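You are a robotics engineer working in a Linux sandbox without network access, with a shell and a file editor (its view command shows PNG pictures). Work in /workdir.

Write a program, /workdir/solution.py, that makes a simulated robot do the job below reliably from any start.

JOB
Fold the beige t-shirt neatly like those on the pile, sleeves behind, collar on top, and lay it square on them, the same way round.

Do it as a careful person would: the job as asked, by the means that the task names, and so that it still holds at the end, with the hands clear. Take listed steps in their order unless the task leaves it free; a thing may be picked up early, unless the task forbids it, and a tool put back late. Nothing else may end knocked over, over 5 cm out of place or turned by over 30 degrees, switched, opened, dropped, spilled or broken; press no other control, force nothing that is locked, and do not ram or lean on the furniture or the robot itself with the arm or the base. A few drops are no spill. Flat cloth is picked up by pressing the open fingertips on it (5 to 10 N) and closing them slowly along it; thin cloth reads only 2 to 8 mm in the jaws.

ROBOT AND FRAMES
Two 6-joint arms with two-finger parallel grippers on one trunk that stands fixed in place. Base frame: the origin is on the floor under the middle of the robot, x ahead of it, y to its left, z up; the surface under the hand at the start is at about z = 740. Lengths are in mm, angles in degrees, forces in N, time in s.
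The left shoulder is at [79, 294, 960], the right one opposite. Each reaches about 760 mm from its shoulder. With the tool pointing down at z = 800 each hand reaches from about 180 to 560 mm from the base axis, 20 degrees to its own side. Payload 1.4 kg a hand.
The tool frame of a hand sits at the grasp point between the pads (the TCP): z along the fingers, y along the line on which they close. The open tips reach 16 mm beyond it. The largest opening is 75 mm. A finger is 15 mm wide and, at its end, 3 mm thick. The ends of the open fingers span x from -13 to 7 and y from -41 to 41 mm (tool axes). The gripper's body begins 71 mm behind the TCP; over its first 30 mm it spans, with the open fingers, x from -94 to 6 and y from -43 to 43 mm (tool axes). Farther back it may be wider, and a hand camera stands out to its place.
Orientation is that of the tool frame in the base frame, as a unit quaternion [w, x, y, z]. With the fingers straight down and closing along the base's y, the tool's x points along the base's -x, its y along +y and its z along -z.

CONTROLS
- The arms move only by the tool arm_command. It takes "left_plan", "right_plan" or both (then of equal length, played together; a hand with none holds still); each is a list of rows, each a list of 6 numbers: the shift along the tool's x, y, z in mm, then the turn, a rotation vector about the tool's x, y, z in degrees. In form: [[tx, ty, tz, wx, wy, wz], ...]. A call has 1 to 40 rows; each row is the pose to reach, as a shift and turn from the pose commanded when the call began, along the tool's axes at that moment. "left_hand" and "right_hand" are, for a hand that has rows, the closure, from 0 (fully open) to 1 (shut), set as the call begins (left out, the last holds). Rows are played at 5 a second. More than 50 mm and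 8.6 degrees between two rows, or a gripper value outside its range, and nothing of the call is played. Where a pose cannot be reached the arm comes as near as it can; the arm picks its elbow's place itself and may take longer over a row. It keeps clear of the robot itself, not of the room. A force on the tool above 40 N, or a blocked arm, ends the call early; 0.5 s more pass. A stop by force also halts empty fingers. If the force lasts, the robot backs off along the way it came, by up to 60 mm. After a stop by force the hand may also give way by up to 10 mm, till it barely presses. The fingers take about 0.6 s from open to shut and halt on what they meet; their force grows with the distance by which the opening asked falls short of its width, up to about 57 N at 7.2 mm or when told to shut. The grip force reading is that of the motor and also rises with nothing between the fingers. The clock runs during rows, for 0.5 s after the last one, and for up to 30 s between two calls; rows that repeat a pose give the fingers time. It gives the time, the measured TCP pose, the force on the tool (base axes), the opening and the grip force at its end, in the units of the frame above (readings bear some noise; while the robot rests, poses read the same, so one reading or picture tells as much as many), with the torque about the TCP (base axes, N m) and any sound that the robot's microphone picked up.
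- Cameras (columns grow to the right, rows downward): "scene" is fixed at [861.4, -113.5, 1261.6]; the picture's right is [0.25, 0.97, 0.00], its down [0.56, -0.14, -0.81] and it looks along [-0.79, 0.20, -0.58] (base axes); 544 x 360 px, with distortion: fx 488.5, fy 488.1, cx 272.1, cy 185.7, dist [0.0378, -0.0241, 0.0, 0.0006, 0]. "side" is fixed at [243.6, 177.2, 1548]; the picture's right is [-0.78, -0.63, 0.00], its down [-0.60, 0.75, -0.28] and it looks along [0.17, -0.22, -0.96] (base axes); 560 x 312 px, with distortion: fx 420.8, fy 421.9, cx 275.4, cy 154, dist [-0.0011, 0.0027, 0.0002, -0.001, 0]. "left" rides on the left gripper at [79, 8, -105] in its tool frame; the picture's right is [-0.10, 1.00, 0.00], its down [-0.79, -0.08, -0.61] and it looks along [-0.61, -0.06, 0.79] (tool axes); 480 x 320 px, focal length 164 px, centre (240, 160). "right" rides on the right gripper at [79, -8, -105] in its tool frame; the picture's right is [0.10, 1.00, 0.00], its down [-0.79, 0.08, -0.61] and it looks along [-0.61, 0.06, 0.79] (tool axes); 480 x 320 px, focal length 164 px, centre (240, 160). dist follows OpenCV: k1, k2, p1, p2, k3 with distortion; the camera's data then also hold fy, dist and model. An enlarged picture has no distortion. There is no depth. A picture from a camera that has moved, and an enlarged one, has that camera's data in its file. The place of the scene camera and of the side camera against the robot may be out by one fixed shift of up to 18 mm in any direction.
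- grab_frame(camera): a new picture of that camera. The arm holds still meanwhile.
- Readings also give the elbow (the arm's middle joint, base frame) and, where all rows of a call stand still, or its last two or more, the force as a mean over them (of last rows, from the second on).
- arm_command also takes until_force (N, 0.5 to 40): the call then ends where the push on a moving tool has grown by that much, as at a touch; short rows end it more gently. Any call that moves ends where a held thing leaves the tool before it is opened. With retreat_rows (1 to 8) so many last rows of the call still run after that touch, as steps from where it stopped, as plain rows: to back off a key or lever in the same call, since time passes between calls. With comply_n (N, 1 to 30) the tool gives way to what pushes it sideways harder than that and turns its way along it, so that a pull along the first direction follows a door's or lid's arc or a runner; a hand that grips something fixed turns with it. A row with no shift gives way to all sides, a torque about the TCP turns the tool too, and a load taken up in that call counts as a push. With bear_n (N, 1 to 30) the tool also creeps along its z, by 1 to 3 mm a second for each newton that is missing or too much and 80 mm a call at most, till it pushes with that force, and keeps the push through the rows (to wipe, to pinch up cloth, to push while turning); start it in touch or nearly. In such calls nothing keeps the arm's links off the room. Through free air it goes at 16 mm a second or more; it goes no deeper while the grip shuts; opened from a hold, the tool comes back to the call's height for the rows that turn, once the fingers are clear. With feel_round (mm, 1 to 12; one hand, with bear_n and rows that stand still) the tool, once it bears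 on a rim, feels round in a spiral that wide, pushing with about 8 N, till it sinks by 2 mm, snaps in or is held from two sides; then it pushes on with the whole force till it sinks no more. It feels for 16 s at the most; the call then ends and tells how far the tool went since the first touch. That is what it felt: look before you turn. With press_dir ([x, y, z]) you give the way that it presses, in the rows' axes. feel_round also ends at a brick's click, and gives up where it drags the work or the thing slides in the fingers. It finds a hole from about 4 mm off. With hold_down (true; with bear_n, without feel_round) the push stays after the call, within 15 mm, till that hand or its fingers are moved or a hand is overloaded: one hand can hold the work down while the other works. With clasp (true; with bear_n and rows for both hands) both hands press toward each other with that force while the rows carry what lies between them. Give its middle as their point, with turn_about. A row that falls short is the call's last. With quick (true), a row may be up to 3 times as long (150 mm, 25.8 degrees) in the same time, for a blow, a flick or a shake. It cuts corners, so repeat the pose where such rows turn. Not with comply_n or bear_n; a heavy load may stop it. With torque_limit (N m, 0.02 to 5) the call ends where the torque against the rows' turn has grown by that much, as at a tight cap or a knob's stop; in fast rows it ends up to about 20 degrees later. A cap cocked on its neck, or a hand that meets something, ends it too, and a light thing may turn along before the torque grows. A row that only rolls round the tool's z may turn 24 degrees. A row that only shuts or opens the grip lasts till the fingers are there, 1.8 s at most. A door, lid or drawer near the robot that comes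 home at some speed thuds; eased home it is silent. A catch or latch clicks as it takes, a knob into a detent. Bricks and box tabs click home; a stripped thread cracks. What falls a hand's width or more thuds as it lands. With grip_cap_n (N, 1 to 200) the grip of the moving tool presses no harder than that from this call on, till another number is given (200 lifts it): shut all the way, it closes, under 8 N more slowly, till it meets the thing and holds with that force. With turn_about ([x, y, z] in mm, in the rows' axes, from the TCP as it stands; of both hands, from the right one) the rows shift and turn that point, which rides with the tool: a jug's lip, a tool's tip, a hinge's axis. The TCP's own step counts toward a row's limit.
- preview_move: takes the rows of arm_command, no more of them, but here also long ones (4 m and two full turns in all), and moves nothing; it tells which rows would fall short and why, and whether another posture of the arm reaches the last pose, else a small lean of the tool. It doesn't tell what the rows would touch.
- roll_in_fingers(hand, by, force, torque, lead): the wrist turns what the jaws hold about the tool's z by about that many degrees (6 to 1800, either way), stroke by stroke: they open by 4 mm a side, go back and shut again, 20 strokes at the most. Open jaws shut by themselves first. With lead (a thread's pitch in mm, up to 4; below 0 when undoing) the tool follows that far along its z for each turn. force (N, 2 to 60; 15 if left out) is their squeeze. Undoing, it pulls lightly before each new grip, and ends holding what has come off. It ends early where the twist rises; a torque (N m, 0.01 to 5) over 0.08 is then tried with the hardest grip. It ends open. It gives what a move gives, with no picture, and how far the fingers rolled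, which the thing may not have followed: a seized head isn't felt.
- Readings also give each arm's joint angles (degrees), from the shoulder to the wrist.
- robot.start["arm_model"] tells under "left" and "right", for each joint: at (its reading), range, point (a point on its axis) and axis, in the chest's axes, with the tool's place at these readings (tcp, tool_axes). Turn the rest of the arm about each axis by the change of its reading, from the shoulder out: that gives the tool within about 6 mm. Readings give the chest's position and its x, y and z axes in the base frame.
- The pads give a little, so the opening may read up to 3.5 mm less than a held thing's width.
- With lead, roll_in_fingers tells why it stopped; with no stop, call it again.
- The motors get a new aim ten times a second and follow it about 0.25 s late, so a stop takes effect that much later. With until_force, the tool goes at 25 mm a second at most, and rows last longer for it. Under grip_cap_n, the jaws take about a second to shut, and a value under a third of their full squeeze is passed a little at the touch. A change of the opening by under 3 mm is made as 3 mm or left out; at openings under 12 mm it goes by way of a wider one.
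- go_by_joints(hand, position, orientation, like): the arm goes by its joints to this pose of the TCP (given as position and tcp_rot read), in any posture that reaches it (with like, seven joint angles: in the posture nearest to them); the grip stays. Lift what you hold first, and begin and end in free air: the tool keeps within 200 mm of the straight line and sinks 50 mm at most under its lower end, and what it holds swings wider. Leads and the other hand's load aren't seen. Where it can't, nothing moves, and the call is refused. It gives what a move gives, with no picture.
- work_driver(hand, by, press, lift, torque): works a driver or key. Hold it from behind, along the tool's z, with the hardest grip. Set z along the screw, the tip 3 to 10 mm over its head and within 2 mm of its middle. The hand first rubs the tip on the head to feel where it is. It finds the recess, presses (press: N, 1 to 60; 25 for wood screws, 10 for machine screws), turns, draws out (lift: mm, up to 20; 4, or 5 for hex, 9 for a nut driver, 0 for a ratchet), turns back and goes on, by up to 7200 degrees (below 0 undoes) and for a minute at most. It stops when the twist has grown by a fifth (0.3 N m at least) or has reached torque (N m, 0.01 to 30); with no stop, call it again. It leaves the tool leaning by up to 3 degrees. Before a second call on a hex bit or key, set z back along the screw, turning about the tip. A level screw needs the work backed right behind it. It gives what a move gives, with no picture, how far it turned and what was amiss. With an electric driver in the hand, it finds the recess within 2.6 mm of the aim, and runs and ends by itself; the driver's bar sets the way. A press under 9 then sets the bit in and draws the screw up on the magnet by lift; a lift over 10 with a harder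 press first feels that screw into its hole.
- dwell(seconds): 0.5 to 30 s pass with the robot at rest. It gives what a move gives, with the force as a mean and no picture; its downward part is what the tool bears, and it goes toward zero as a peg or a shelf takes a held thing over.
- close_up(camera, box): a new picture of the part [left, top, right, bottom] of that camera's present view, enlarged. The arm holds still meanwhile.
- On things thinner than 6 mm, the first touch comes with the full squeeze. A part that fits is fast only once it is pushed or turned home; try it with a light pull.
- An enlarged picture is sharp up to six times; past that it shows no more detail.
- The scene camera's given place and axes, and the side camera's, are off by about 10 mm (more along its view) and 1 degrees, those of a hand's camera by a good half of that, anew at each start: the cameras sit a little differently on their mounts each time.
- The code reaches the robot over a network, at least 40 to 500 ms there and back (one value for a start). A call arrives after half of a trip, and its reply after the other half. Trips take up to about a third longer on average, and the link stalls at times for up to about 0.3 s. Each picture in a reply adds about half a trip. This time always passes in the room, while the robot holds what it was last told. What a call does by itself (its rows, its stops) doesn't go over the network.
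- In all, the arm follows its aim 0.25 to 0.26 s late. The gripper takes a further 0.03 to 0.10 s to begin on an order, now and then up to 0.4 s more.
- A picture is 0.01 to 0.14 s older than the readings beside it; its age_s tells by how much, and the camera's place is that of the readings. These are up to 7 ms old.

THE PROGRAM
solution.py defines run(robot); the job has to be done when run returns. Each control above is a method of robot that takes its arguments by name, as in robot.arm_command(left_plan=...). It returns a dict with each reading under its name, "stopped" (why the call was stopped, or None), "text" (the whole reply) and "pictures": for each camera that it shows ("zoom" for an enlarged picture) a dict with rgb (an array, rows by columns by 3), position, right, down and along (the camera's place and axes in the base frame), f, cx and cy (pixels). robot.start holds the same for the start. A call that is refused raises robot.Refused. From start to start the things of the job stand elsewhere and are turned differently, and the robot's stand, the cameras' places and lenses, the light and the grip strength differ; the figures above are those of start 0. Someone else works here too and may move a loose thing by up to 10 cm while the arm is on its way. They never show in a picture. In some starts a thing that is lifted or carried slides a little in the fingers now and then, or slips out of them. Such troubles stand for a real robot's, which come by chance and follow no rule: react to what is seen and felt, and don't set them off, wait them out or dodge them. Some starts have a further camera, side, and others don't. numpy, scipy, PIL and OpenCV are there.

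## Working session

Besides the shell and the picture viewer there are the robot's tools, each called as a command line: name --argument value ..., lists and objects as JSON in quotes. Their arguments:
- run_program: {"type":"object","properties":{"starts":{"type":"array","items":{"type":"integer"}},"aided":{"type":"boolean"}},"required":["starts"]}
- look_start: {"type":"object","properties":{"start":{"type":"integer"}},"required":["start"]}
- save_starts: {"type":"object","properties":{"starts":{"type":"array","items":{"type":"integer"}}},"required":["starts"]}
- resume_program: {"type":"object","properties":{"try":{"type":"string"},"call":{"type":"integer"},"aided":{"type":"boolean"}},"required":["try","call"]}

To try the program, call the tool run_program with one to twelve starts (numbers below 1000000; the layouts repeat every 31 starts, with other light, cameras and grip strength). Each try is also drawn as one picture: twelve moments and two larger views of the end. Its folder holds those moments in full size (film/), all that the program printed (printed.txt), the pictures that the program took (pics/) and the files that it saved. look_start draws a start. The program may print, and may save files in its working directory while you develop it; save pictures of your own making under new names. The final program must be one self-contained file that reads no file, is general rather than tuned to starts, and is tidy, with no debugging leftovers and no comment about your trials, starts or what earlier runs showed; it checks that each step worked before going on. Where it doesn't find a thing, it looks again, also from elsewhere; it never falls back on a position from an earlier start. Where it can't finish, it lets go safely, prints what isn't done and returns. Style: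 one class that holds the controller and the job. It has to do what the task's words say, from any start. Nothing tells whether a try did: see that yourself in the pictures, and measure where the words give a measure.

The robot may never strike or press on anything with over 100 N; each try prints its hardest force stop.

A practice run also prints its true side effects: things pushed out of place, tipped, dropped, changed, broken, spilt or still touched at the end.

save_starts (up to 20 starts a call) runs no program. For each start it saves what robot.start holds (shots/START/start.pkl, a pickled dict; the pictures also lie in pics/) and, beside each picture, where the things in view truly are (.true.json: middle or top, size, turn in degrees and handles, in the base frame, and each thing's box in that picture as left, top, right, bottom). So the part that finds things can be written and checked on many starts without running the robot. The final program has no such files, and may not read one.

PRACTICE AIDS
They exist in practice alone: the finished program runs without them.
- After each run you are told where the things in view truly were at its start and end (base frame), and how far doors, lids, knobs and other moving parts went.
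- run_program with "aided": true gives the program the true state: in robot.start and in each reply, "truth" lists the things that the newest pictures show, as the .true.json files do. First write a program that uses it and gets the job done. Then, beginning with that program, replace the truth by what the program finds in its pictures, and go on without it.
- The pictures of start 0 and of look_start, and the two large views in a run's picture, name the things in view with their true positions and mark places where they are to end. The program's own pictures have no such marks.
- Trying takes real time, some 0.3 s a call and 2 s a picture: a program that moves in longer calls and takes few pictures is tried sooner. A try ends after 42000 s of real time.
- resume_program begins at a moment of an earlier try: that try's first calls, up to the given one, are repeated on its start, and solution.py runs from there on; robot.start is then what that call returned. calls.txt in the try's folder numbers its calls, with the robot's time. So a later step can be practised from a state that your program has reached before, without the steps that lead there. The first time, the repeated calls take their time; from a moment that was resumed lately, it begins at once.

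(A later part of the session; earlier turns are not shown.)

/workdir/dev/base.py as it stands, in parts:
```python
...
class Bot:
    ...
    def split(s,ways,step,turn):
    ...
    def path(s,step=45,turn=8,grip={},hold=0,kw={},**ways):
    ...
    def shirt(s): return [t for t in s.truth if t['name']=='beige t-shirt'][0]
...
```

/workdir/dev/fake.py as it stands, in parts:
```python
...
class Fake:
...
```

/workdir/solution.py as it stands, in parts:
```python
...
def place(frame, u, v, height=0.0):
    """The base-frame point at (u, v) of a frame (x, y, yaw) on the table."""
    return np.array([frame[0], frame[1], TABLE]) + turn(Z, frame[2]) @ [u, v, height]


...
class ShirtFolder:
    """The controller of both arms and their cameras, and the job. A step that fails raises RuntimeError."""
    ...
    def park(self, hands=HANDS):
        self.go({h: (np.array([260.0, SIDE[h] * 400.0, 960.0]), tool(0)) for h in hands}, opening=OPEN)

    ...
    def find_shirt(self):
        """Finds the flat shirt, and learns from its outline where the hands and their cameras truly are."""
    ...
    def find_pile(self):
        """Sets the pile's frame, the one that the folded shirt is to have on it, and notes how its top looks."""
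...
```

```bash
                return np.r_[place(self.pile, u, v)[:2], self.pile[2] + np.degrees(slope)]
        return None

    # Handling cloth

    def lag(self, hand):
        """How far, on the level, friction has left the hand from its aim."""
        return (self.read_pose(hand)[0] - self.sent[hand][0]) * [1, 1, 0]

    def hover(self, goals, opening, rises):
        self.follow({h: [(tip + rise * Z, axes) for rise in rises] for h, (tip, axes) in goals.items()},
                    opening=opening)

    def pinch(self, goals, opening, inward, least=THIN_HOLD):
        """From a hover, presses the open fingertips on the cloth and shuts them; tells whether all of them hold it.

        A hand whose hold is too thin tries again a little farther inward.
        """
        for force in (9, 10, 11):
            if any(np.linalg.norm((self.pose(h)[0] - tip)[:2]) > 30 for h, (tip, _) in goals.items()):
                return False
            down = {h: self.nominal(h, (tip - self.lag(h), axes)) for h, (tip, axes) in goals.items()}
            self.play({h: [(pose[0] + 14 * Z, pose[1]), pose, self.pressed(h, pose, force)]
                       for h, pose in down.items()}, step=16)
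            self.note("pressed", {h: (self.pose(h)[0] - goals[h][0], self.reading[h + "_ft_force"]) for h in goals}) #D
            self.grip(goals, 0, hold=2)
            self.note("shut", {h: (self.pose(h)[0] - goals[h][0], self.opening(h)) for h in goals}) #D
            goals = {h: (tip + 5 * inward, axes) for h, (tip, axes) in goals.items() if self.opening(h) < least}
            if not goals:
                return True
            self.hover(goals, None, (8,))
            self.hover(goals, opening, (32,))
        return False

    def carry(self, ways, step=25.0):
        """Moves hands that hold cloth; tells whether they got there with it."""
        return self.follow(ways, step=step) and all(self.opening(h) > NO_HOLD for h in ways)

    def release(self, hands, onward, opening, stroke):
        """Lets go, strokes the pinched edge flat in the onward direction and lifts the hands off."""
        ends = {h: self.aim(h) for h in hands}

        def moved(width, ahead, rise):
            return {h: (tip + ahead * onward + (rise + abs(axes[2, 1]) * width / 2) * Z, axes)
                    for h, (tip, axes) in ends.items()}
        self.go(moved(16, 0, 0), opening=16, hold=1)
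        self.go(moved(opening, stroke, 0), opening=opening, step=12)
        self.go(moved(opening, stroke + 12, 90), step=30)

    def pat(self, hand, spots):
        """Presses the open fingertips lightly on each spot within reach, to flatten the folds there."""
        way = []
        for tip in spots:
            out = tip - self.base[hand]
            axes = self.steepest(hand, tip, np.degrees(np.arctan2(out[1], out[0])))
            if axes is not None:
                way += [(tip + rise * Z, axes) for rise in (65, 20, 5, -8, -8, 20, 65)]
        if way and not self.follow({hand: way}, opening=50, step=30):
            tip, axes = self.pose(hand)
            self.go({hand: (tip + 70 * Z, axes)})

    def take_cuff(self, hand):
        """Pinches a sleeve's cuff and gives the place."""
        for _ in range(3):
            cuff = self.find_cuff(hand)
            if cuff is not None:
                goal = {hand: self.cuff_pose(hand, cuff)}
                self.hover(goal, 36, (60, 32))
                if self.pinch(goal, 36, heading(self.shirt[2] - SIDE[hand] * 90)):
                    return cuff
                self.hover(goal, OPEN, (100,))
            self.park([hand])
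            self.survey()
        raise RuntimeError(f"the {hand} cuff could not be picked up")

    def hem_grip(self, hand):
        """The outermost place on the hem where the hand can press, as (inset, v, yaw, tilt)."""
        self.go({hand: self.over(hand, 90, 130, 170, -80, 0)})
        for inset in range(9, 70, 10):
            for v in range(152, 70, -13):
                for yaw, tilt in ((-90, 10), (-90, -10), (-75, -20), (-60, -25)):
                    pose = self.over(hand, inset, v, 3, yaw, tilt)
                    if self.reaches(hand, pose) and self.can_press(hand, pose):
                        return inset, v, yaw, tilt
        raise RuntimeError("the hem is out of reach")

    def take_hem(self):
        """Pinches and lifts both corners of the hem, and gives the hands' grips."""
        for _ in range(3):
            grips = {hand: self.hem_grip(hand) for hand in HANDS[::-1]}
            self.note("hem grips", grips) #D
            goals = {h: self.over(h, inset, v, 2, yaw, tilt) for h, (inset, v, yaw, tilt) in grips.items()}
            lifts = {h: [(tip + 25 * Z, axes), (tip + 90 * Z + 15 * X, axes)] for h, (tip, axes) in goals.items()}
            self.hover(goals, 36, (90, 55, 32))
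            in_place = min(self.agreement(self.snap(h), 6) for h in HANDS) > 0.4
            if in_place and self.pinch(goals, 36, heading(self.shirt[2])) and self.carry(lifts):
                return grips
            self.hover(goals, None, (15,))
            self.hover(goals, 36, (15, 15, 60, 130))
            self.park()
            self.survey()
        raise RuntimeError("the hem could not be picked up")

    @staticmethod
    def hem_at(grips, frame, u, height):
        """Both hands' poses that hold the hem across a frame."""
        return {h: (place(frame, u, SIDE[h] * grips[h][1], height), tool(frame[2] - SIDE[h] * 90, 5)) for h in HANDS}

    def carry_hem(self, stops):
        if not self.carry({h: [stop[h] for stop in stops] for h in HANDS}):
            raise RuntimeError("the hem slipped from the fingers")

    def leaning(self, tip, yaw, tilt, lean):
        """The right hand's pose with as much of a lean as its wrist allows."""
        while lean > -40 and not self.reaches("right", (tip, tool(yaw, tilt, lean))):
            lean -= 2.5
        return tip, tool(yaw, tilt, lean)

    def turning_grip(self, start, goal, lean):
        """The tilt, and the yaw at the goal, with which the right hand gets from one (point, yaw) to the other."""
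        for tilt, twist in [(tilt, 0) for tilt in range(15, 40, 3)] + [(39, twist) for twist in (4, 8, 12, 16)]:
            if (self.reaches("right", (start[0] - 12 * Z, tool(start[1], tilt, -10)))
                    and self.reaches("right", (goal[0], tool(goal[1] - twist, tilt, lean)))):
                break
        return tilt, goal[1] - twist

    # The job

    def run_up(self):
        """The u in the pile's frame from which the shirt's chest, drawn by the cuff, comes in square."""
        return FOLDED_MIDDLE - 1.4 * (self.shirt[2] - self.pile[2])

    def folding_frame(self):
        """Where the shirt is best folded: level with the pile, and with room between them for the sleeve."""
        u, v = local(self.shirt, place(self.pile, self.run_up(), 0))
        aside = max(0, v + 395)
        chest = np.clip(u + (aside - v) * np.tan(np.radians(self.shirt[2] - self.pile[2])), 158, CHEST)
        return np.r_[place(self.shirt, chest - CHEST, aside)[:2], self.shirt[2]]

    def fold_hem_up(self):
        """Lifts the hem till the shirt has slid level with the pile, then lays it over to just below the collar."""
        grips = self.take_hem()
        frame, lift = self.folding_frame(), 200
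        near = next((u for u in range(176, 260, 12) if all(
            self.can_play(h, [self.nominal(h, self.hem_at(grips, frame, u - 10, height)[h]) for height in (280, 130)])
            for h in HANDS)), 260)
        radius = HEM_FOLD - max(grip[0] for grip in grips.values()) - 16
        self.note("line", local(self.shirt, frame[:2]), near) #D
        for _ in range(2):
            lifted = {h: (tip, tool(frame[2] + SIDE[h] * grips[h][2], grips[h][3]))
                      for h, (tip, _) in self.hem_at(grips, frame, near, lift).items()}
            self.carry_hem([lifted, self.hem_at(grips, frame, max(HEM_FOLD + 10, near), radius - 10)])
            self.shirt[:2] = place(frame, 20, 0)[:2]
            if not self.refit([self.snap(h) for h in HANDS], lambda u, v: u > 290, (3,), 50):
                raise RuntimeError("the collar was not seen beyond the lifted hem")
            beyond = local(frame, place(self.shirt, CHEST, 0))[0] - CHEST
            self.note("dragged", beyond, local(frame, place(self.shirt, CHEST, 0))[1], self.shirt[2] - frame[2]) #D
            if beyond < 15:
                break
            lift += 0.85 * beyond
        arc = [(HEM_FOLD + radius * np.sin(angle), radius * np.cos(angle)) for angle in np.radians([20, 40, 60])]
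        self.carry_hem([self.hem_at(grips, self.shirt, *stop) for stop in arc + [(HEM_FOLD + radius - 4, 12)]])
        self.note("laid", {h: (local(self.shirt, self.pose(h)[0]), round(self.pose(h)[0][2] - TABLE), self.opening(h)) for h in HANDS}) #D
        self.release(HANDS, heading(self.shirt[2]), 40, 40)
        self.go({h: (self.aim(h)[0] + 60 * Z + 60 * SIDE[h] * Y, self.aim(h)[1]) for h in HANDS}, opening=OPEN)
        self.park(["left"])
        self.shirt[BOTTOM] = expected = HEM_FOLD + 12
        self.survey()
        if abs(self.shirt[BOTTOM] - expected) > 35:
            raise RuntimeError("the hem did not come to lie below the collar")

    def fold_left_side(self):
        """Takes the left cuff over the back in a low arch, so that the side folds in beside the collar."""
        travel = 2 * (CUFF_GRIP[1] - SIDE_FOLD) - 45
        for _ in range(3):
            cuff = self.take_cuff("left")
            u, v = local(self.shirt, cuff)
            start, goal, way = (cuff, self.aim("left")[1]), self.over("left", u - 6, v - travel, 19, -20), []
            for angle in np.linspace(0, np.pi, 9):
                tip, axes = blend(start, goal, (1 - np.cos(angle)) / 2)
                way.append((tip + 0.2 * travel * np.sin(angle) * Z, axes))
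            self.carry({"left": way}, 30)
            self.note("swung", local(self.shirt, self.pose("left")[0]), round(self.pose("left")[0][2] - TABLE), self.opening("left")) #D
            self.release(["left"], heading(self.shirt[2] - 110), 30, 25)
            self.pat("left", [place(self.shirt, u, 25, 10) for u in (290, 232)])
            self.shirt[LEFT] = SIDE_FOLD
            views = self.survey(HANDS[::-1])
            outside = self.top_view(views, self.shirt, np.arange(240, 400, 2.0), np.arange(110, 190, 2.0), 5) > 0
            if outside.mean() < 0.08:
                return
            self.shirt[LEFT] = UNFOLDED[2:4]
        raise RuntimeError("the left side could not be folded in")

    def draw_onto_pile(self):
        """Draws the shirt by its right cuff till that sleeve lies on the pile and the body square beside it."""
        goal, end = FOLDED_MIDDLE + 18, -32
        for _ in range(3):
            u, v = local(self.pile, self.take_cuff("right"))
            self.note("cuff at", np.array([u, v]), "body at", local(self.pile, place(self.shirt, CHEST, 0)), self.shirt[2] - self.pile[2]) #D
            astray = local(self.pile, place(self.shirt, CHEST, 0))[0] - self.run_up()
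            steer = goal - np.clip(1.2 * astray, -100, 100)
            way = [(u + 0.85 * (steer - u), v - 8, 105), (steer, (v + 70) / 2, 160), (goal, end + 105, 190),
                   (goal, end + 55, 163), (goal, end + 20, 109), (goal, end, PILE_TOP + 16)]
            self.carry({"right": [(place(self.pile, *spot), tool(self.pile[2] - 25)) for spot in way]})
            self.note("drawn", local(self.pile, self.pose("right")[0]), self.opening("right")) #D
            over_pile = local(self.pile, self.pose("right")[0])[1] < end + 60
            self.release(["right"], heading(self.pile[2] - 110), 30, 25)
            edge = self.find_left_edge() if over_pile else None
            if edge is not None:
                return edge
            self.park()
            self.survey()
        raise RuntimeError("the shirt could not be drawn to the pile")

    def turn_over(self, edge):
        """Takes the left edge in an arch to the pile's right side; tells whether it got there in the fingers."""
        shift, height, lean = -10, PILE_TOP + 25, 33
        spot = place(edge, shift, -4.5, 6)
        taut = place(self.pile, FOLDED_MIDDLE + shift, -74, height + 1)
        slack = place(self.pile, FOLDED_MIDDLE + shift, -63, height)
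        tilt, yaw = self.turning_grip((spot, edge[2]), (taut, self.pile[2]), lean)
        goal = {"right": (spot, tool(edge[2], tilt, -10))}
        self.hover(goal, 44, (120, 70, 45))
        if not self.pinch(goal, 44, heading(edge[2] - 90), least=2.0):
            self.hover(goal, OPEN, (120,))
            return False
        start, way = self.pose("right")[0], []
        for angle in np.linspace(0, np.pi, 11)[1:]:
            share = (1 - np.cos(angle)) / 2
            way.append(self.leaning(start + (taut - start) * share + 107 * np.sin(angle) * Z,
                                    edge[2] + (yaw - edge[2]) * share, tilt, (lean + 10) * share ** 2 - 10))
        arrived = self.carry({"right": way + [self.leaning(slack, yaw, tilt, lean)]})
        self.note("put", local(self.pile, self.pose("right")[0]), self.pose("right")[0][2] - TABLE, self.opening("right"), tilt, round(self.pile[2] - yaw), np.degrees(np.arcsin(self.pose("right")[1][2, 1]))) #D
        self.release(["right"], heading(self.pile[2] - 90), 26, 40)
        self.go({"right": (self.aim("right")[0] + 50 * Z, tool(self.pile[2]))}, opening=OPEN)
        return arrived

    def turn_onto_pile(self, edge):
        """Turns the body over like a page, to lie face up on the pile, and pats it flat."""
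        for _ in range(3):
            edge = None if self.turn_over(edge) else self.find_left_edge()
            if edge is None:
                spots = (0, -50), (-72, -50), (-72, 50), (0, 50), (66, 50), (66, -50)
                self.pat("right", [place(self.pile, FOLDED_MIDDLE + u, v, PILE_TOP + 14) for u, v in spots])
                return
        raise RuntimeError("the shirt could not be turned onto the pile")

    def inspect(self):
        """Checks the shirt on the pile by its outline and against the pile's former top; gives its measures."""
        pile, self.pile = self.pile, None
        views = self.view_pile(pile, PILE_TOP + 20, (-90,))
        us, vs = np.arange(-165.0, 165), np.arange(-160.0, 160)
        cloth = np.argwhere(self.cloth_patch(views, pile, us + PILE_MIDDLE, vs, PILE_TOP + 15)) + [us[0], vs[0]]
        self.pile = pile
        self.views["result"] = views #D
        if not len(cloth):
            raise RuntimeError("the shirt is not seen on the pile")
        beyond = np.array([-cloth.min(0), cloth.max(0)]) - PILE_SIZE / 2
        top, model = self.pattern(views[0], PILE_TOP + 28, 48), self.pile_pattern
        match = cv2.matchTemplate(top[4:-4, 4:-4], model, cv2.TM_CCOEFF_NORMED)
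        u, v = np.unravel_index(match.argmax(), match.shape)
        likeness = min(cv2.matchTemplate(top[u + a:u + a + 38, v + b:v + b + 38], model[a:a + 30, b:b + 30],
                                         cv2.TM_CCOEFF_NORMED).max() for a in (2, 48) for b in (8, 38))
        off_middle = 2 * abs(v - match.shape[1] // 2)
        self.note("RESULT", beyond.ravel(), 2 * u - 40, 2 * v - 40, round(float(likeness), 2) * 100) #D
        flaws = [text for amiss, text in (
            (np.abs(beyond).max() > 25, "the shirt does not lie square on the pile"),
            (beyond.sum(0).max() > 28, "the shirt is folded larger than those on the pile"),
            (likeness < 0.8, "the shirt's front does not lie flat on top"),
            (off_middle > 25, "the collar is off the middle")) if amiss]
        measures = (f"its edges are within {np.abs(beyond).max():.0f} mm of the pile's, "
                    f"its collar within {max(off_middle, 2)} mm of the middle")
        if flaws:
            raise RuntimeError(f"{'; '.join(flaws)} ({measures})")
        return measures

    def let_go(self):
        """Lays down whatever is held and takes both hands away."""
        self.sent = {h: self.read_pose(h) for h in HANDS}
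        holding = {h: self.pose(h) for h in HANDS if self.opening(h) < 10}
        if holding:
            self.go({h: (np.r_[tip[:2], min(tip[2], TABLE + PILE_TOP + 30)], axes)
                     for h, (tip, axes) in holding.items()}, step=25)
        self.grip(HANDS, 40, hold=3)
        poses = {h: self.pose(h) for h in HANDS}
        self.go({h: (np.r_[tip[:2], max(tip[2], TABLE + 160)], axes) for h, (tip, axes) in poses.items()})
        self.park()

    def work(self):
        try:
            self.find_shirt()
            self.find_pile()
            self.park()
            self.mark("start") #D
            self.fold_hem_up()
            self.mark("half") #D
            self.fold_left_side()
            self.find_pile()
            self.mark("left") #D
            self.turn_onto_pile(self.draw_onto_pile())
            self.mark("turned") #D
            outcome = f"Done: the shirt lies folded on the pile; {self.inspect()}."
        except (RuntimeError, ValueError, self.robot.Refused) as trouble:
            outcome = f"Not done: {trouble}."
        if self.pile is not None: self.finish() #D
        self.let_go()
        print(outcome)
        self.note("VERDICT", outcome) #D
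E
cat > dev/final.py <<'E'
# builds /workdir/solution.py without the development lines
import re,ast
out=[]
for l in (open('/workdir/dev/core.py').read()+open('/workdir/dev/job.py').read()).split('\n'):
    if l.endswith('#D'): continue
    if ' #F ' in l: l=re.match(' *',l)[0]+l.split(' #F ')[1]
    out.append(l)
s='\n'.join(out).rstrip('\n')+'\n\n\ndef run(robot):\n    ShirtFolder(robot).work()\n'
ast.parse(s); open('/workdir/solution.py','w').write(s)
print(len(s.split('\n')),'lines; too long:',[i+1 for i,l in enumerate(s.split('\n')) if len(l)>120])
names=re.findall(r'def (\w+)',s)+re.findall(r'\b[A-Z][A-Z_]+\b',s)
print('used once:',[n for n in set(names) if len(re.findall(r'\b'+n+r'\b',s))<2])
E
python3 dev/final.py; python3 -m pyflakes solution.py 2>&1 | head -5
python3 - <<'E'
s=open('/workdir/dev/hooks.py').read()
s=s.replace("    def snap(s,hand): return s.view_of(hand,s.grab(hand))\n","").replace("'pile_top'","'pile_pattern'")
open('/workdir/dev/hooks.py','w').write(s)
E
sed -i "s/print(open('log.txt').read()\[-6000:\])/os.path.exists('log.txt') and print(open('log.txt').read()[-1500:])/" dev/fake.py; rm -f /tmp/fake/log.txt; time python3 dev/fake.py 13 2>&1 | tail -8
```

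```text
959 lines; too long: []
used once: ['INTER_CUBIC', '__init__', 'run', 'INTER_LINEAR']
python3.13: No module named pyflakes
Not done: the hem did not come to lie below the collar.
real	0m8.957s
user	0m11.849s
sys	0m0.325s
```

```bash
cd /workdir && cat > dev/dry.py <<'E'
import sys,os; sys.path.insert(0,'/workdir/dev'); sys.path.insert(0,'/workdir')
from fake import Fake
import solution as S, numpy as np
b=S.ShirtFolder(Fake(int(sys.argv[1]))); b.find_shirt(); b.find_pile(); b.park(); print(b.shirt[:3].round(),b.pile[:3].round())
def t(f,*a):
    try: print(f.__name__,f(*a))
    except RuntimeError as e: print(f.__name__,'->',e)
sh=b.shirt.copy(); t(b.fold_hem_up); b.shirt=sh.copy(); t(b.fold_left_side); b.shirt=sh.copy(); t(b.draw_onto_pile)
t(b.turn_onto_pile,np.r_[S.place(b.pile,312,250)[:2],b.pile[2]-3]); t(b.inspect); t(b.let_go)
E
python3 dev/dry.py 3 2>&1 | tail -12; sed -n 1,12p solution.py; grep -n "note\|#D\|#F\|self.views\|mosaic" solution.py
```

```text
[236.  26.  15.] [ 175. -345.    9.]
fold_hem_up -> the hem did not come to lie below the collar
fold_left_side -> the left side could not be folded in
draw_onto_pile [405.   96.3  11.6]
turn_onto_pile None
inspect -> the shirt does not lie square on the pile; the shirt's front does not lie flat on top (its edges are within 26 mm of the pile's, its collar within 8 mm of the middle)
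let_go None
"""Folds a t-shirt that lies back up on the table and lays it face up on the pile at its right.

The hand cameras find the shirt, whose outline also serves to correct the arms' readings. The hem is laid up to
the collar and the left side is folded in. Then the right sleeve is drawn onto the pile and the body is turned
over onto it like a page. Lengths are in mm, angles in degrees and forces in N.
"""
import cv2
import numpy as np
from scipy.optimize import least_squares
from scipy.spatial.transform import Rotation

HANDS = ("right", "left")
579:        """Sets the pile's frame, the one that the folded shirt is to have on it, and notes how its top looks."""
```

run_program --starts '[100,101,102,103,104,105,106,107,108,109,110,111]'

```text
start 100: the program ran to its end; ended at 271 s after 148 calls; force stops 0; side effects: none; picture: runs/029_start100/film.png
truly, at the start (base frame, mm): beige t-shirt middle [459.0, -53.0, 742.0], its own corners (two of the hem, then the upper outer ends) [[279.0, -274.0, 742.0], [191.0, 47.0, 742.0], [503.0, 221.0, 743.0], [636.0, -266.0, 743.0]], the middle of its top edge [654.0, 1.0, 742.0], 100% lying open; folded beige t-shirt middle [482.0, -474.0, 771.0], turned -79.0 degrees; folded beige t-shirt middle [482.0, -466.0, 750.0], turned -81.0 degrees; water pan middle [194.0, 352.0, 772.0], turned -75.0 degrees; side handle middle [409.0, 364.0, 762.0], turned -75.0 degrees; lid knob middle [307.0, 393.0, 757.0], turned -75.0 degrees; handle rest middle [402.0, 388.0, 750.0], turned -75.0 degrees; side handle middle [396.0, 412.0, 762.0], turned -75.0 degrees
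truly, at the end (base frame, mm): beige t-shirt middle [468.0, -470.0, 793.0], its own corners (two of the hem, then the upper outer ends) [[551.0, -405.0, 783.0], [548.0, -528.0, 797.0], [472.0, -428.0, 788.0], [510.0, -498.0, 783.0]], the middle of its top edge [586.0, -454.0, 783.0], 30% lying open; side handle middle [396.0, 412.0, 762.0], turned -75.0 degrees; side handle middle [409.0, 364.0, 762.0], turned -75.0 degrees; handle rest middle [402.0, 388.0, 750.0], turned -75.0 degrees; folded beige t-shirt middle [482.0, -474.0, 771.0], turned -79.0 degrees; folded beige t-shirt middle [482.0, -466.0, 750.0], turned -81.0 degrees; leaflet middle [606.0, 605.0, 873.0], turned -75.0 degrees
Done: the shirt lies folded on the pile; its edges are within 10 mm of the pile's, its collar within 6 mm of the middle.

start 101: the program ran to its end; ended at 266 s after 147 calls; force stops 0; side effects: none; picture: runs/029_start101/film.png
truly, at the start (base frame, mm): beige t-shirt middle [459.0, 18.0, 742.0], its own corners (two of the hem, then the upper outer ends) [[279.0, -204.0, 742.0], [191.0, 118.0, 742.0], [503.0, 292.0, 743.0], [636.0, -195.0, 743.0]], the middle of its top edge [654.0, 72.0, 742.0], 100% lying open; folded beige t-shirt middle [471.0, -392.0, 771.0], turned -81.0 degrees; folded beige t-shirt middle [472.0, -384.0, 750.0], turned -84.0 degrees; water pan middle [194.0, 423.0, 772.0], turned -75.0 degrees; side handle middle [409.0, 435.0, 762.0], turned -75.0 degrees; lid knob middle [307.0, 464.0, 757.0], turned -75.0 degrees; handle rest middle [402.0, 459.0, 750.0], turned -75.0 degrees; side handle middle [396.0, 483.0, 762.0], turned -75.0 degrees
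truly, at the end (base frame, mm): beige t-shirt middle [451.0, -386.0, 792.0], its own corners (two of the hem, then the upper outer ends) [[534.0, -332.0, 785.0], [520.0, -435.0, 791.0], [466.0, -352.0, 786.0], [491.0, -421.0, 782.0]], the middle of its top edge [570.0, -367.0, 783.0], 32% lying open; water pan middle [194.0, 423.0, 772.0], turned -75.0 degrees; side handle middle [396.0, 483.0, 762.0], turned -75.0 degrees; handle rest middle [402.0, 459.0, 750.0], turned -75.0 degrees; smoker lid middle [314.0, 611.0, 775.0], turned -75.0 degrees; folded beige t-shirt middle [471.0, -392.0, 771.0], turned -81.0 degrees; folded beige t-shirt middle [472.0, -384.0, 750.0], turned -84.0 degrees; parts stand middle [88.0, 642.0, 763.0], turned -75.0 degrees
Done: the shirt lies folded on the pile; its edges are within 12 mm of the pile's, its collar within 12 mm of the middle.

start 102: the program ran to its end; ended at 287 s after 148 calls; force stops 0; side effects: none; picture: runs/029_start102/film.png
truly, at the start (base frame, mm): beige t-shirt middle [459.0, 18.0, 742.0], its own corners (two of the hem, then the upper outer ends) [[279.0, -204.0, 742.0], [191.0, 118.0, 742.0], [503.0, 292.0, 743.0], [636.0, -195.0, 743.0]], the middle of its top edge [654.0, 72.0, 742.0], 100% lying open; folded beige t-shirt middle [471.0, -390.0, 771.0], turned -86.0 degrees; water pan middle [194.0, 423.0, 772.0], turned -75.0 degrees; folded beige t-shirt middle [473.0, -384.0, 750.0], turned -89.0 degrees; side handle middle [409.0, 435.0, 762.0], turned -75.0 degrees; lid knob middle [307.0, 464.0, 757.0], turned -75.0 degrees; handle rest middle [402.0, 459.0, 750.0], turned -75.0 degrees; side handle middle [396.0, 483.0, 762.0], turned -75.0 degrees
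truly, at the end (base frame, mm): beige t-shirt middle [449.0, -378.0, 793.0], its own corners (two of the hem, then the upper outer ends) [[530.0, -343.0, 785.0], [506.0, -430.0, 792.0], [450.0, -321.0, 790.0], [486.0, -418.0, 786.0]], the middle of its top edge [574.0, -366.0, 783.0], 29% lying open; lid knob middle [307.0, 464.0, 757.0], turned -75.0 degrees; water pan middle [194.0, 423.0, 772.0], turned -75.0 degrees; side handle middle [409.0, 435.0, 762.0], turned -75.0 degrees; handle rest middle [402.0, 459.0, 750.0], turned -75.0 degrees; smoker lid middle [314.0, 611.0, 775.0], turned -75.0 degrees; folded beige t-shirt middle [471.0, -390.0, 771.0], turned -86.0 degrees; fire door middle [112.0, 558.0, 784.0], turned -75.0 degrees; folded beige t-shirt middle [473.0, -384.0, 750.0], turned -89.0 degrees; parts stand middle [88.0, 642.0, 763.0], turned -75.0 degrees; leaflet middle [606.0, 675.0, 873.0], turned -75.0 degrees
Done: the shirt lies folded on the pile; its edges are within 16 mm of the pile's, its collar within 10 mm of the middle.

start 103: the program ran to its end; ended at 204 s after 135 calls; force stops 0; side effects: none; picture: runs/029_start103/film.png
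truly, at the start (base frame, mm): beige t-shirt middle [459.0, 18.0, 742.0], its own corners (two of the hem, then the upper outer ends) [[279.0, -204.0, 742.0], [191.0, 118.0, 742.0], [503.0, 292.0, 743.0], [636.0, -195.0, 743.0]], the middle of its top edge [654.0, 72.0, 742.0], 100% lying open; folded beige t-shirt middle [463.0, -370.0, 771.0], turned -83.0 degrees; folded beige t-shirt middle [464.0, -362.0, 750.0], turned -85.0 degrees; side handle middle [409.0, 435.0, 762.0], turned -75.0 degrees; water pan middle [194.0, 423.0, 772.0], turned -75.0 degrees; lid knob middle [307.0, 464.0, 757.0], turned -75.0 degrees; handle rest middle [402.0, 459.0, 750.0], turned -75.0 degrees; side handle middle [396.0, 483.0, 762.0], turned -75.0 degrees
truly, at the end (base frame, mm): beige t-shirt middle [459.0, 18.0, 742.0], its own corners (two of the hem, then the upper outer ends) [[286.0, -199.0, 751.0], [194.0, 111.0, 749.0], [503.0, 292.0, 743.0], [636.0, -195.0, 742.0]], the middle of its top edge [654.0, 71.0, 742.0], 100% lying open; water pan middle [194.0, 423.0, 772.0], turned -75.0 degrees; lid knob middle [307.0, 464.0, 757.0], turned -75.0 degrees; side handle middle [409.0, 435.0, 762.0], turned -75.0 degrees; side handle middle [396.0, 483.0, 762.0], turned -75.0 degrees; handle rest middle [402.0, 459.0, 750.0], turned -75.0 degrees; fire door middle [112.0, 558.0, 784.0], turned -75.0 degrees; folded beige t-shirt middle [463.0, -370.0, 771.0], turned -83.0 degrees; smoker lid middle [314.0, 611.0, 775.0], turned -75.0 degrees; folded beige t-shirt middle [464.0, -362.0, 750.0], turned -85.0 degrees; parts stand middle [88.0, 642.0, 763.0], turned -75.0 degrees
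Not done: the hem could not be picked up.

start 104: the program ran to its end; ended at 243 s after 146 calls; force stops 0; side effects: none; picture: runs/029_start104/film.png
truly, at the start (base frame, mm): beige t-shirt middle [494.0, 53.0, 742.0], its own corners (two of the hem, then the upper outer ends) [[315.0, -168.0, 742.0], [227.0, 153.0, 742.0], [538.0, 327.0, 743.0], [671.0, -160.0, 743.0]], the middle of its top edge [690.0, 107.0, 742.0], 100% lying open; water pan middle [230.0, 458.0, 772.0], turned -75.0 degrees; side handle middle [444.0, 470.0, 762.0], turned -75.0 degrees; lid knob middle [343.0, 499.0, 757.0], turned -75.0 degrees; folded beige t-shirt middle [499.0, -330.0, 771.0], turned -71.0 degrees; folded beige t-shirt middle [498.0, -320.0, 750.0], turned -73.0 degrees; handle rest middle [438.0, 494.0, 750.0], turned -75.0 degrees; side handle middle [431.0, 518.0, 762.0], turned -75.0 degrees
truly, at the end (base frame, mm): beige t-shirt middle [483.0, -338.0, 793.0], its own corners (two of the hem, then the upper outer ends) [[559.0, -267.0, 784.0], [565.0, -388.0, 797.0], [495.0, -286.0, 790.0], [537.0, -366.0, 783.0]], the middle of its top edge [597.0, -302.0, 783.0], 30% lying open; water pan middle [230.0, 458.0, 772.0], turned -75.0 degrees; lid knob middle [343.0, 499.0, 757.0], turned -75.0 degrees; fire door middle [148.0, 594.0, 784.0], turned -75.0 degrees; handle rest middle [438.0, 494.0, 750.0], turned -75.0 degrees; smoker lid middle [349.0, 646.0, 775.0], turned -75.0 degrees; folded beige t-shirt middle [499.0, -330.0, 771.0], turned -71.0 degrees; folded beige t-shirt middle [498.0, -320.0, 750.0], turned -73.0 degrees; parts stand middle [123.0, 678.0, 763.0], turned -75.0 degrees
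Done: the shirt lies folded on the pile; its edges are within 8 mm of the pile's, its collar within 2 mm of the middle.

start 105: the program ran to its end; ended at 257 s after 146 calls; force stops 0; side effects: none; picture: runs/029_start105/film.png
truly, at the start (base frame, mm): beige t-shirt middle [494.0, 53.0, 742.0], its own corners (two of the hem, then the upper outer ends) [[315.0, -168.0, 742.0], [227.0, 153.0, 742.0], [538.0, 327.0, 743.0], [671.0, -160.0, 743.0]], the middle of its top edge [690.0, 107.0, 742.0], 100% lying open; side handle middle [444.0, 470.0, 762.0], turned -75.0 degrees; water pan middle [230.0, 458.0, 772.0], turned -75.0 degrees; lid knob middle [343.0, 499.0, 757.0], turned -75.0 degrees; handle rest middle [438.0, 494.0, 750.0], turned -75.0 degrees; side handle middle [431.0, 518.0, 762.0], turned -75.0 degrees; folded beige t-shirt middle [506.0, -359.0, 771.0], turned -71.0 degrees; folded beige t-shirt middle [505.0, -349.0, 750.0], turned -74.0 degrees
truly, at the end (base frame, mm): beige t-shirt middle [492.0, -363.0, 793.0], its own corners (two of the hem, then the upper outer ends) [[562.0, -300.0, 791.0], [576.0, -415.0, 789.0], [500.0, -317.0, 787.0], [551.0, -385.0, 783.0]], the middle of its top edge [603.0, -332.0, 783.0], 29% lying open; water pan middle [230.0, 458.0, 772.0], turned -75.0 degrees; lid knob middle [343.0, 499.0, 757.0], turned -75.0 degrees; side handle middle [444.0, 470.0, 762.0], turned -75.0 degrees; side handle middle [431.0, 518.0, 762.0], turned -75.0 degrees; fire door middle [148.0, 594.0, 784.0], turned -75.0 degrees; handle rest middle [438.0, 494.0, 750.0], turned -75.0 degrees; folded beige t-shirt middle [506.0, -359.0, 771.0], turned -71.0 degrees; smoker lid middle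 [349.0, 646.0, 775.0], turned -75.0 degrees; folded beige t-shirt middle [505.0, -349.0, 750.0], turned -74.0 degrees; parts stand middle [123.0, 678.0, 763.0], turned -75.0 degrees
Done: the shirt lies folded on the pile; its edges are within 6 mm of the pile's, its collar within 2 mm of the middle.

start 106: the program ran to its end; ended at 288 s after 148 calls; force stops 0; side effects: none; picture: runs/029_start106/film.png
truly, at the start (base frame, mm): beige t-shirt middle [459.0, -53.0, 742.0], its own corners (two of the hem, then the upper outer ends) [[279.0, -274.0, 742.0], [191.0, 47.0, 742.0], [503.0, 221.0, 743.0], [636.0, -266.0, 743.0]], the middle of its top edge [654.0, 1.0, 742.0], 100% lying open; water pan middle [194.0, 352.0, 772.0], turned -75.0 degrees; side handle middle [409.0, 364.0, 762.0], turned -75.0 degrees; lid knob middle [307.0, 393.0, 757.0], turned -75.0 degrees; handle rest middle [402.0, 388.0, 750.0], turned -75.0 degrees; side handle middle [396.0, 412.0, 762.0], turned -75.0 degrees; folded beige t-shirt middle [498.0, -443.0, 771.0], turned -66.0 degrees; folded beige t-shirt middle [498.0, -433.0, 750.0], turned -69.0 degrees
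truly, at the end (base frame, mm): beige t-shirt middle [483.0, -445.0, 794.0], its own corners (two of the hem, then the upper outer ends) [[534.0, -380.0, 787.0], [562.0, -482.0, 799.0], [487.0, -416.0, 787.0], [535.0, -456.0, 782.0]], the middle of its top edge [592.0, -402.0, 783.0], 31% lying open; lid knob middle [307.0, 393.0, 757.0], turned -75.0 degrees; water pan middle [194.0, 352.0, 772.0], turned -75.0 degrees; side handle middle [396.0, 412.0, 762.0], turned -75.0 degrees; smoker lid middle [314.0, 540.0, 775.0], turned -75.0 degrees; side handle middle [409.0, 364.0, 762.0], turned -75.0 degrees; fire door middle [112.0, 488.0, 784.0], turned -75.0 degrees; handle rest middle [402.0, 388.0, 750.0], turned -75.0 degrees; folded beige t-shirt middle [498.0, -443.0, 771.0], turned -66.0 degrees; folded beige t-shirt middle [498.0, -433.0, 750.0], turned -69.0 degrees; parts stand middle [88.0, 572.0, 763.0], turned -75.0 degrees; fire bowl middle [238.0, 753.0, 790.0], turned -75.0 degrees; leaflet middle [606.0, 605.0, 873.0], turned -75.0 degrees
Not done: the shirt's front does not lie flat on top (its edges are within 12 mm of the pile's, its collar within 8 mm of the middle).

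start 107: the program ran to its end; ended at 243 s after 148 calls; force stops 0; side effects: none; picture: runs/029_start107/film.png
truly, at the start (base frame, mm): beige t-shirt middle [459.0, 18.0, 742.0], its own corners (two of the hem, then the upper outer ends) [[279.0, -204.0, 742.0], [191.0, 118.0, 742.0], [503.0, 292.0, 743.0], [636.0, -195.0, 743.0]], the middle of its top edge [654.0, 72.0, 742.0], 100% lying open; folded beige t-shirt middle [467.0, -370.0, 771.0], turned -74.0 degrees; folded beige t-shirt middle [466.0, -360.0, 750.0], turned -77.0 degrees; side handle middle [409.0, 435.0, 762.0], turned -75.0 degrees; water pan middle [194.0, 423.0, 772.0], turned -75.0 degrees; lid knob middle [307.0, 464.0, 757.0], turned -75.0 degrees; handle rest middle [402.0, 459.0, 750.0], turned -75.0 degrees; side handle middle [396.0, 483.0, 762.0], turned -75.0 degrees
truly, at the end (base frame, mm): beige t-shirt middle [448.0, -373.0, 793.0], its own corners (two of the hem, then the upper outer ends) [[516.0, -324.0, 787.0], [515.0, -426.0, 795.0], [451.0, -333.0, 791.0], [500.0, -404.0, 783.0]], the middle of its top edge [569.0, -341.0, 783.0], 31% lying open; lid knob middle [307.0, 464.0, 757.0], turned -75.0 degrees; water pan middle [194.0, 423.0, 772.0], turned -75.0 degrees; side handle middle [409.0, 435.0, 762.0], turned -75.0 degrees; handle rest middle [402.0, 459.0, 750.0], turned -75.0 degrees; folded beige t-shirt middle [467.0, -370.0, 771.0], turned -74.0 degrees; folded beige t-shirt middle [466.0, -360.0, 750.0], turned -77.0 degrees
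Done: the shirt lies folded on the pile; its edges are within 10 mm of the pile's, its collar within 6 mm of the middle.

start 108: the program ran to its end; ended at 262 s after 148 calls; force stops 0; side effects: none; picture: runs/029_start108/film.png
truly, at the start (base frame, mm): beige t-shirt middle [459.0, 18.0, 742.0], its own corners (two of the hem, then the upper outer ends) [[279.0, -204.0, 742.0], [191.0, 118.0, 742.0], [503.0, 292.0, 743.0], [636.0, -195.0, 743.0]], the middle of its top edge [654.0, 72.0, 742.0], 100% lying open; side handle middle [409.0, 435.0, 762.0], turned -75.0 degrees; water pan middle [194.0, 423.0, 772.0], turned -75.0 degrees; lid knob middle [307.0, 464.0, 757.0], turned -75.0 degrees; folded beige t-shirt middle [519.0, -383.0, 771.0], turned -62.0 degrees; handle rest middle [402.0, 459.0, 750.0], turned -75.0 degrees; folded beige t-shirt middle [521.0, -376.0, 750.0], turned -65.0 degrees; side handle middle [396.0, 483.0, 762.0], turned -75.0 degrees
truly, at the end (base frame, mm): beige t-shirt middle [503.0, -389.0, 793.0], its own corners (two of the hem, then the upper outer ends) [[556.0, -326.0, 787.0], [576.0, -415.0, 796.0], [493.0, -349.0, 791.0], [555.0, -408.0, 783.0]], the middle of its top edge [611.0, -343.0, 783.0], 30% lying open; water pan middle [194.0, 423.0, 772.0], turned -75.0 degrees; side handle middle [409.0, 435.0, 762.0], turned -75.0 degrees; side handle middle [396.0, 483.0, 762.0], turned -75.0 degrees; handle rest middle [402.0, 459.0, 750.0], turned -75.0 degrees; folded beige t-shirt middle [519.0, -383.0, 771.0], turned -62.0 degrees; folded beige t-shirt middle [521.0, -376.0, 750.0], turned -65.0 degrees
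Done: the shirt lies folded on the pile; its edges are within 6 mm of the pile's, its collar within 2 mm of the middle.

start 109: the program ran to its end; ended at 280 s after 145 calls; force stops 0; side effects: none; picture: runs/029_start109/film.png
truly, at the start (base frame, mm): beige t-shirt middle [530.0, 89.0, 742.0], its own corners (two of the hem, then the upper outer ends) [[350.0, -133.0, 742.0], [262.0, 188.0, 742.0], [574.0, 363.0, 743.0], [707.0, -124.0, 743.0]], the middle of its top edge [725.0, 142.0, 742.0], 100% lying open; water pan middle [265.0, 493.0, 772.0], turned -75.0 degrees; side handle middle [480.0, 505.0, 762.0], turned -75.0 degrees; folded beige t-shirt middle [551.0, -345.0, 771.0], turned -85.0 degrees; lid knob middle [378.0, 535.0, 757.0], turned -75.0 degrees; folded beige t-shirt middle [552.0, -338.0, 750.0], turned -87.0 degrees; handle rest middle [473.0, 530.0, 750.0], turned -75.0 degrees; side handle middle [466.0, 554.0, 762.0], turned -75.0 degrees
truly, at the end (base frame, mm): beige t-shirt middle [532.0, -350.0, 794.0], its own corners (two of the hem, then the upper outer ends) [[624.0, -307.0, 786.0], [588.0, -400.0, 789.0], [542.0, -307.0, 790.0], [560.0, -396.0, 782.0]], the middle of its top edge [651.0, -329.0, 783.0], 28% lying open; water pan middle [265.0, 493.0, 772.0], turned -75.0 degrees; lid knob middle [378.0, 535.0, 757.0], turned -75.0 degrees; side handle middle [480.0, 505.0, 762.0], turned -75.0 degrees; side handle middle [466.0, 554.0, 762.0], turned -75.0 degrees; handle rest middle [473.0, 530.0, 750.0], turned -75.0 degrees; folded beige t-shirt middle [551.0, -345.0, 771.0], turned -85.0 degrees; folded beige t-shirt middle [552.0, -338.0, 750.0], turned -87.0 degrees
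Done: the shirt lies folded on the pile; its edges are within 6 mm of the pile's, its collar within 6 mm of the middle.

start 110: the program ran to its end; ended at 265 s after 148 calls; force stops 0; side effects: none; picture: runs/029_start110/film.png
truly, at the start (base frame, mm): beige t-shirt middle [459.0, 89.0, 742.0], its own corners (two of the hem, then the upper outer ends) [[279.0, -133.0, 742.0], [191.0, 188.0, 742.0], [503.0, 363.0, 743.0], [636.0, -124.0, 743.0]], the middle of its top edge [654.0, 142.0, 742.0], 100% lying open; folded beige t-shirt middle [489.0, -321.0, 771.0], turned -64.0 degrees; folded beige t-shirt middle [489.0, -312.0, 750.0], turned -67.0 degrees; water pan middle [194.0, 493.0, 772.0], turned -75.0 degrees; side handle middle [409.0, 505.0, 762.0], turned -75.0 degrees; lid knob middle [307.0, 535.0, 757.0], turned -75.0 degrees
truly, at the end (base frame, mm): beige t-shirt middle [472.0, -319.0, 794.0], its own corners (two of the hem, then the upper outer ends) [[545.0, -245.0, 783.0], [547.0, -353.0, 804.0], [468.0, -271.0, 790.0], [522.0, -345.0, 787.0]], the middle of its top edge [574.0, -282.0, 784.0], 27% lying open; water pan middle [194.0, 493.0, 772.0], turned -75.0 degrees; lid knob middle [307.0, 535.0, 757.0], turned -75.0 degrees; side handle middle [409.0, 505.0, 762.0], turned -75.0 degrees; side handle middle [396.0, 554.0, 762.0], turned -75.0 degrees; handle rest middle [402.0, 530.0, 750.0], turned -75.0 degrees; folded beige t-shirt middle [489.0, -321.0, 771.0], turned -64.0 degrees; folded beige t-shirt middle [489.0, -312.0, 750.0], turned -67.0 degrees; smoker lid middle [314.0, 682.0, 775.0], turned -75.0 degrees
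Done: the shirt lies folded on the pile; its edges are within 8 mm of the pile's, its collar within 10 mm of the middle.

start 111: the program ran to its end; ended at 249 s after 148 calls; force stops 0; side effects: none; picture: runs/029_start111/film.png
truly, at the start (base frame, mm): beige t-shirt middle [459.0, -53.0, 742.0], its own corners (two of the hem, then the upper outer ends) [[279.0, -274.0, 742.0], [191.0, 47.0, 742.0], [503.0, 221.0, 743.0], [636.0, -266.0, 743.0]], the middle of its top edge [654.0, 1.0, 742.0], 100% lying open; water pan middle [194.0, 352.0, 772.0], turned -75.0 degrees; side handle middle [409.0, 364.0, 762.0], turned -75.0 degrees; lid knob middle [307.0, 393.0, 757.0], turned -75.0 degrees; folded beige t-shirt middle [487.0, -465.0, 771.0], turned -85.0 degrees; handle rest middle [402.0, 388.0, 750.0], turned -75.0 degrees; folded beige t-shirt middle [488.0, -458.0, 750.0], turned -87.0 degrees; side handle middle [396.0, 412.0, 762.0], turned -75.0 degrees
truly, at the end (base frame, mm): beige t-shirt middle [472.0, -465.0, 794.0], its own corners (two of the hem, then the upper outer ends) [[558.0, -425.0, 785.0], [539.0, -498.0, 796.0], [477.0, -428.0, 792.0], [505.0, -499.0, 790.0]], the middle of its top edge [589.0, -453.0, 783.0], 30% lying open; lid knob middle [307.0, 393.0, 757.0], turned -75.0 degrees; water pan middle [194.0, 352.0, 772.0], turned -75.0 degrees; smoker lid middle [314.0, 540.0, 775.0], turned -75.0 degrees; side handle middle [396.0, 412.0, 762.0], turned -75.0 degrees; fire door middle [112.0, 488.0, 784.0], turned -75.0 degrees; side handle middle [409.0, 364.0, 762.0], turned -75.0 degrees; handle rest middle [402.0, 388.0, 750.0], turned -75.0 degrees; folded beige t-shirt middle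 [487.0, -465.0, 771.0], turned -85.0 degrees; folded beige t-shirt middle [488.0, -458.0, 750.0], turned -87.0 degrees; parts stand middle [88.0, 572.0, 763.0], turned -75.0 degrees; fire bowl middle [238.0, 753.0, 790.0], turned -75.0 degrees; leaflet middle [606.0, 605.0, 873.0], turned -75.0 degrees
Done: the shirt lies folded on the pile; its edges are within 8 mm of the pile's, its collar within 4 mm of the middle.
```

```bash
cd /workdir; cp solution.py dev/sol_029.py; ls runs/029_start103 runs/029_start103/film; ls runs/029_start103/pics | tail -70 | grep png | tr '\n' ' '; echo; sed -n '60,140p' runs/029_start103/calls.txt | tr '\n' ';' | cut -c1-2500; ls runs/029_start106/pics | tail -3
```

```text
runs/029_start103:
calls.txt
film
film.png
pics
printed.txt
solution.py

runs/029_start103/film:
00_0s.png
01_13s.png
02_33s.png
03_47s.png
04_65s.png
05_82s.png
06_101s.png
07_113s.png
08_135s.png
09_155s.png
10_182s.png
11_204s.png
016_right.png 020_left.png 022_left.png 025_left.png 027_left.png 030_left.png 034_right.png 036_right.png 039_right.png 041_right.png 043_right.png 046_right.png 050_left.png 052_left.png 055_left.png 057_left.png 059_left.png 062_left.png 066_right.png 068_right.png 071_right.png 073_right.png 076_right.png 088_right.png 089_left.png 095_right.png 099_left.png 110_right.png 111_left.png 132_right.png 135_left.png 146_right.png 147_left.png 153_right.png 157_left.png 
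60 92.2 s grab_frame;61 95.3 s arm_command;62 95.4 s grab_frame;63 98.4 s arm_command;64 100.8 s arm_command;65 100.9 s preview_move;66 100.9 s preview_move;67 101.0 s preview_move;68 101.1 s preview_move;69 104.3 s arm_command;70 104.4 s preview_move;71 106.4 s arm_command;72 106.5 s grab_frame;73 106.6 s grab_frame;74 107.5 s arm_command;75 109.2 s arm_command;76 112.8 s arm_command;77 116.2 s arm_command;78 116.3 s grab_frame;79 119.8 s arm_command;80 122.5 s arm_command;81 122.5 s grab_frame;82 125.3 s arm_command;83 127.8 s arm_command;84 127.9 s preview_move;85 128.0 s preview_move;86 128.1 s preview_move;87 128.2 s preview_move;88 131.2 s arm_command;89 131.2 s preview_move;90 133.2 s arm_command;91 133.3 s grab_frame;92 133.5 s grab_frame;93 135.3 s arm_command;94 136.9 s arm_command;95 137.7 s arm_command;96 139.0 s arm_command;97 140.6 s arm_command;98 146.6 s arm_command;99 147.4 s arm_command;100 148.7 s arm_command;101 150.5 s arm_command;102 151.9 s arm_command;103 152.7 s arm_command;104 154.0 s arm_command;105 154.8 s arm_command;106 156.9 s arm_command;107 160.5 s arm_command;108 163.7 s arm_command;109 163.7 s grab_frame;110 167.0 s arm_command;111 169.6 s arm_command;112 169.7 s grab_frame;113 172.3 s arm_command;114 174.9 s arm_command;115 174.9 s preview_move;116 175.0 s preview_move;117 175.1 s preview_move;118 175.2 s preview_move;119 178.4 s arm_command;120 178.5 s preview_move;121 180.3 s arm_command;122 180.4 s grab_frame;123 180.5 s grab_frame;124 181.8 s arm_command;125 183.6 s arm_command;126 187.1 s arm_command;127 190.5 s arm_command;128 190.6 s grab_frame;129 194.1 s arm_command;130 196.9 s arm_command;131 197.2 s grab_frame;132 199.8 s arm_command;133 201.5 s arm_command;134 202.3 s arm_command;135 203.6 s arm_command;
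163_right.png
177_right.json
177_right.png
```

```bash
cd /workdir && cat > dev/last.py <<'E'
# last.py run starts out : the program's last picture of each start, cropped about the pile
import sys,glob,cv2,numpy as np
run,starts=int(sys.argv[1]),sys.argv[2].split(','); ims=[]
for k in starts:
    f=sorted(glob.glob(f'/workdir/runs/{run:03d}_start{k}/pics/*_right.png'))[-1]; im=cv2.imread(f)
    im=np.rot90(im[0:150,165:315],-1); im=cv2.resize(np.ascontiguousarray(im),None,fx=1.75,fy=1.75,interpolation=cv2.INTER_CUBIC); cv2.putText(im,k,(2,14),0,.5,(0,255,255),1); ims.append(im)
while len(ims)%6: ims.append(ims[0]*0)
cv2.imwrite(f'/workdir/dev/{sys.argv[3]}.png',np.vstack([np.hstack(ims[i:i+6]) for i in range(0,len(ims),6)]))
E
python3 dev/last.py 29 100,101,102,104,105,106,107,108,109,110,111 a
python3 -c "
import cv2,numpy as np
d='runs/029_start103/pics/'
I=[cv2.imread(d+n+'.png') for n in ('088_right','110_right','146_right','089_left','111_left','147_left')]
cv2.imwrite('dev/b.png',np.vstack([np.hstack(I[:3]),np.hstack(I[3:])]))"
```

```text
(no output)
```

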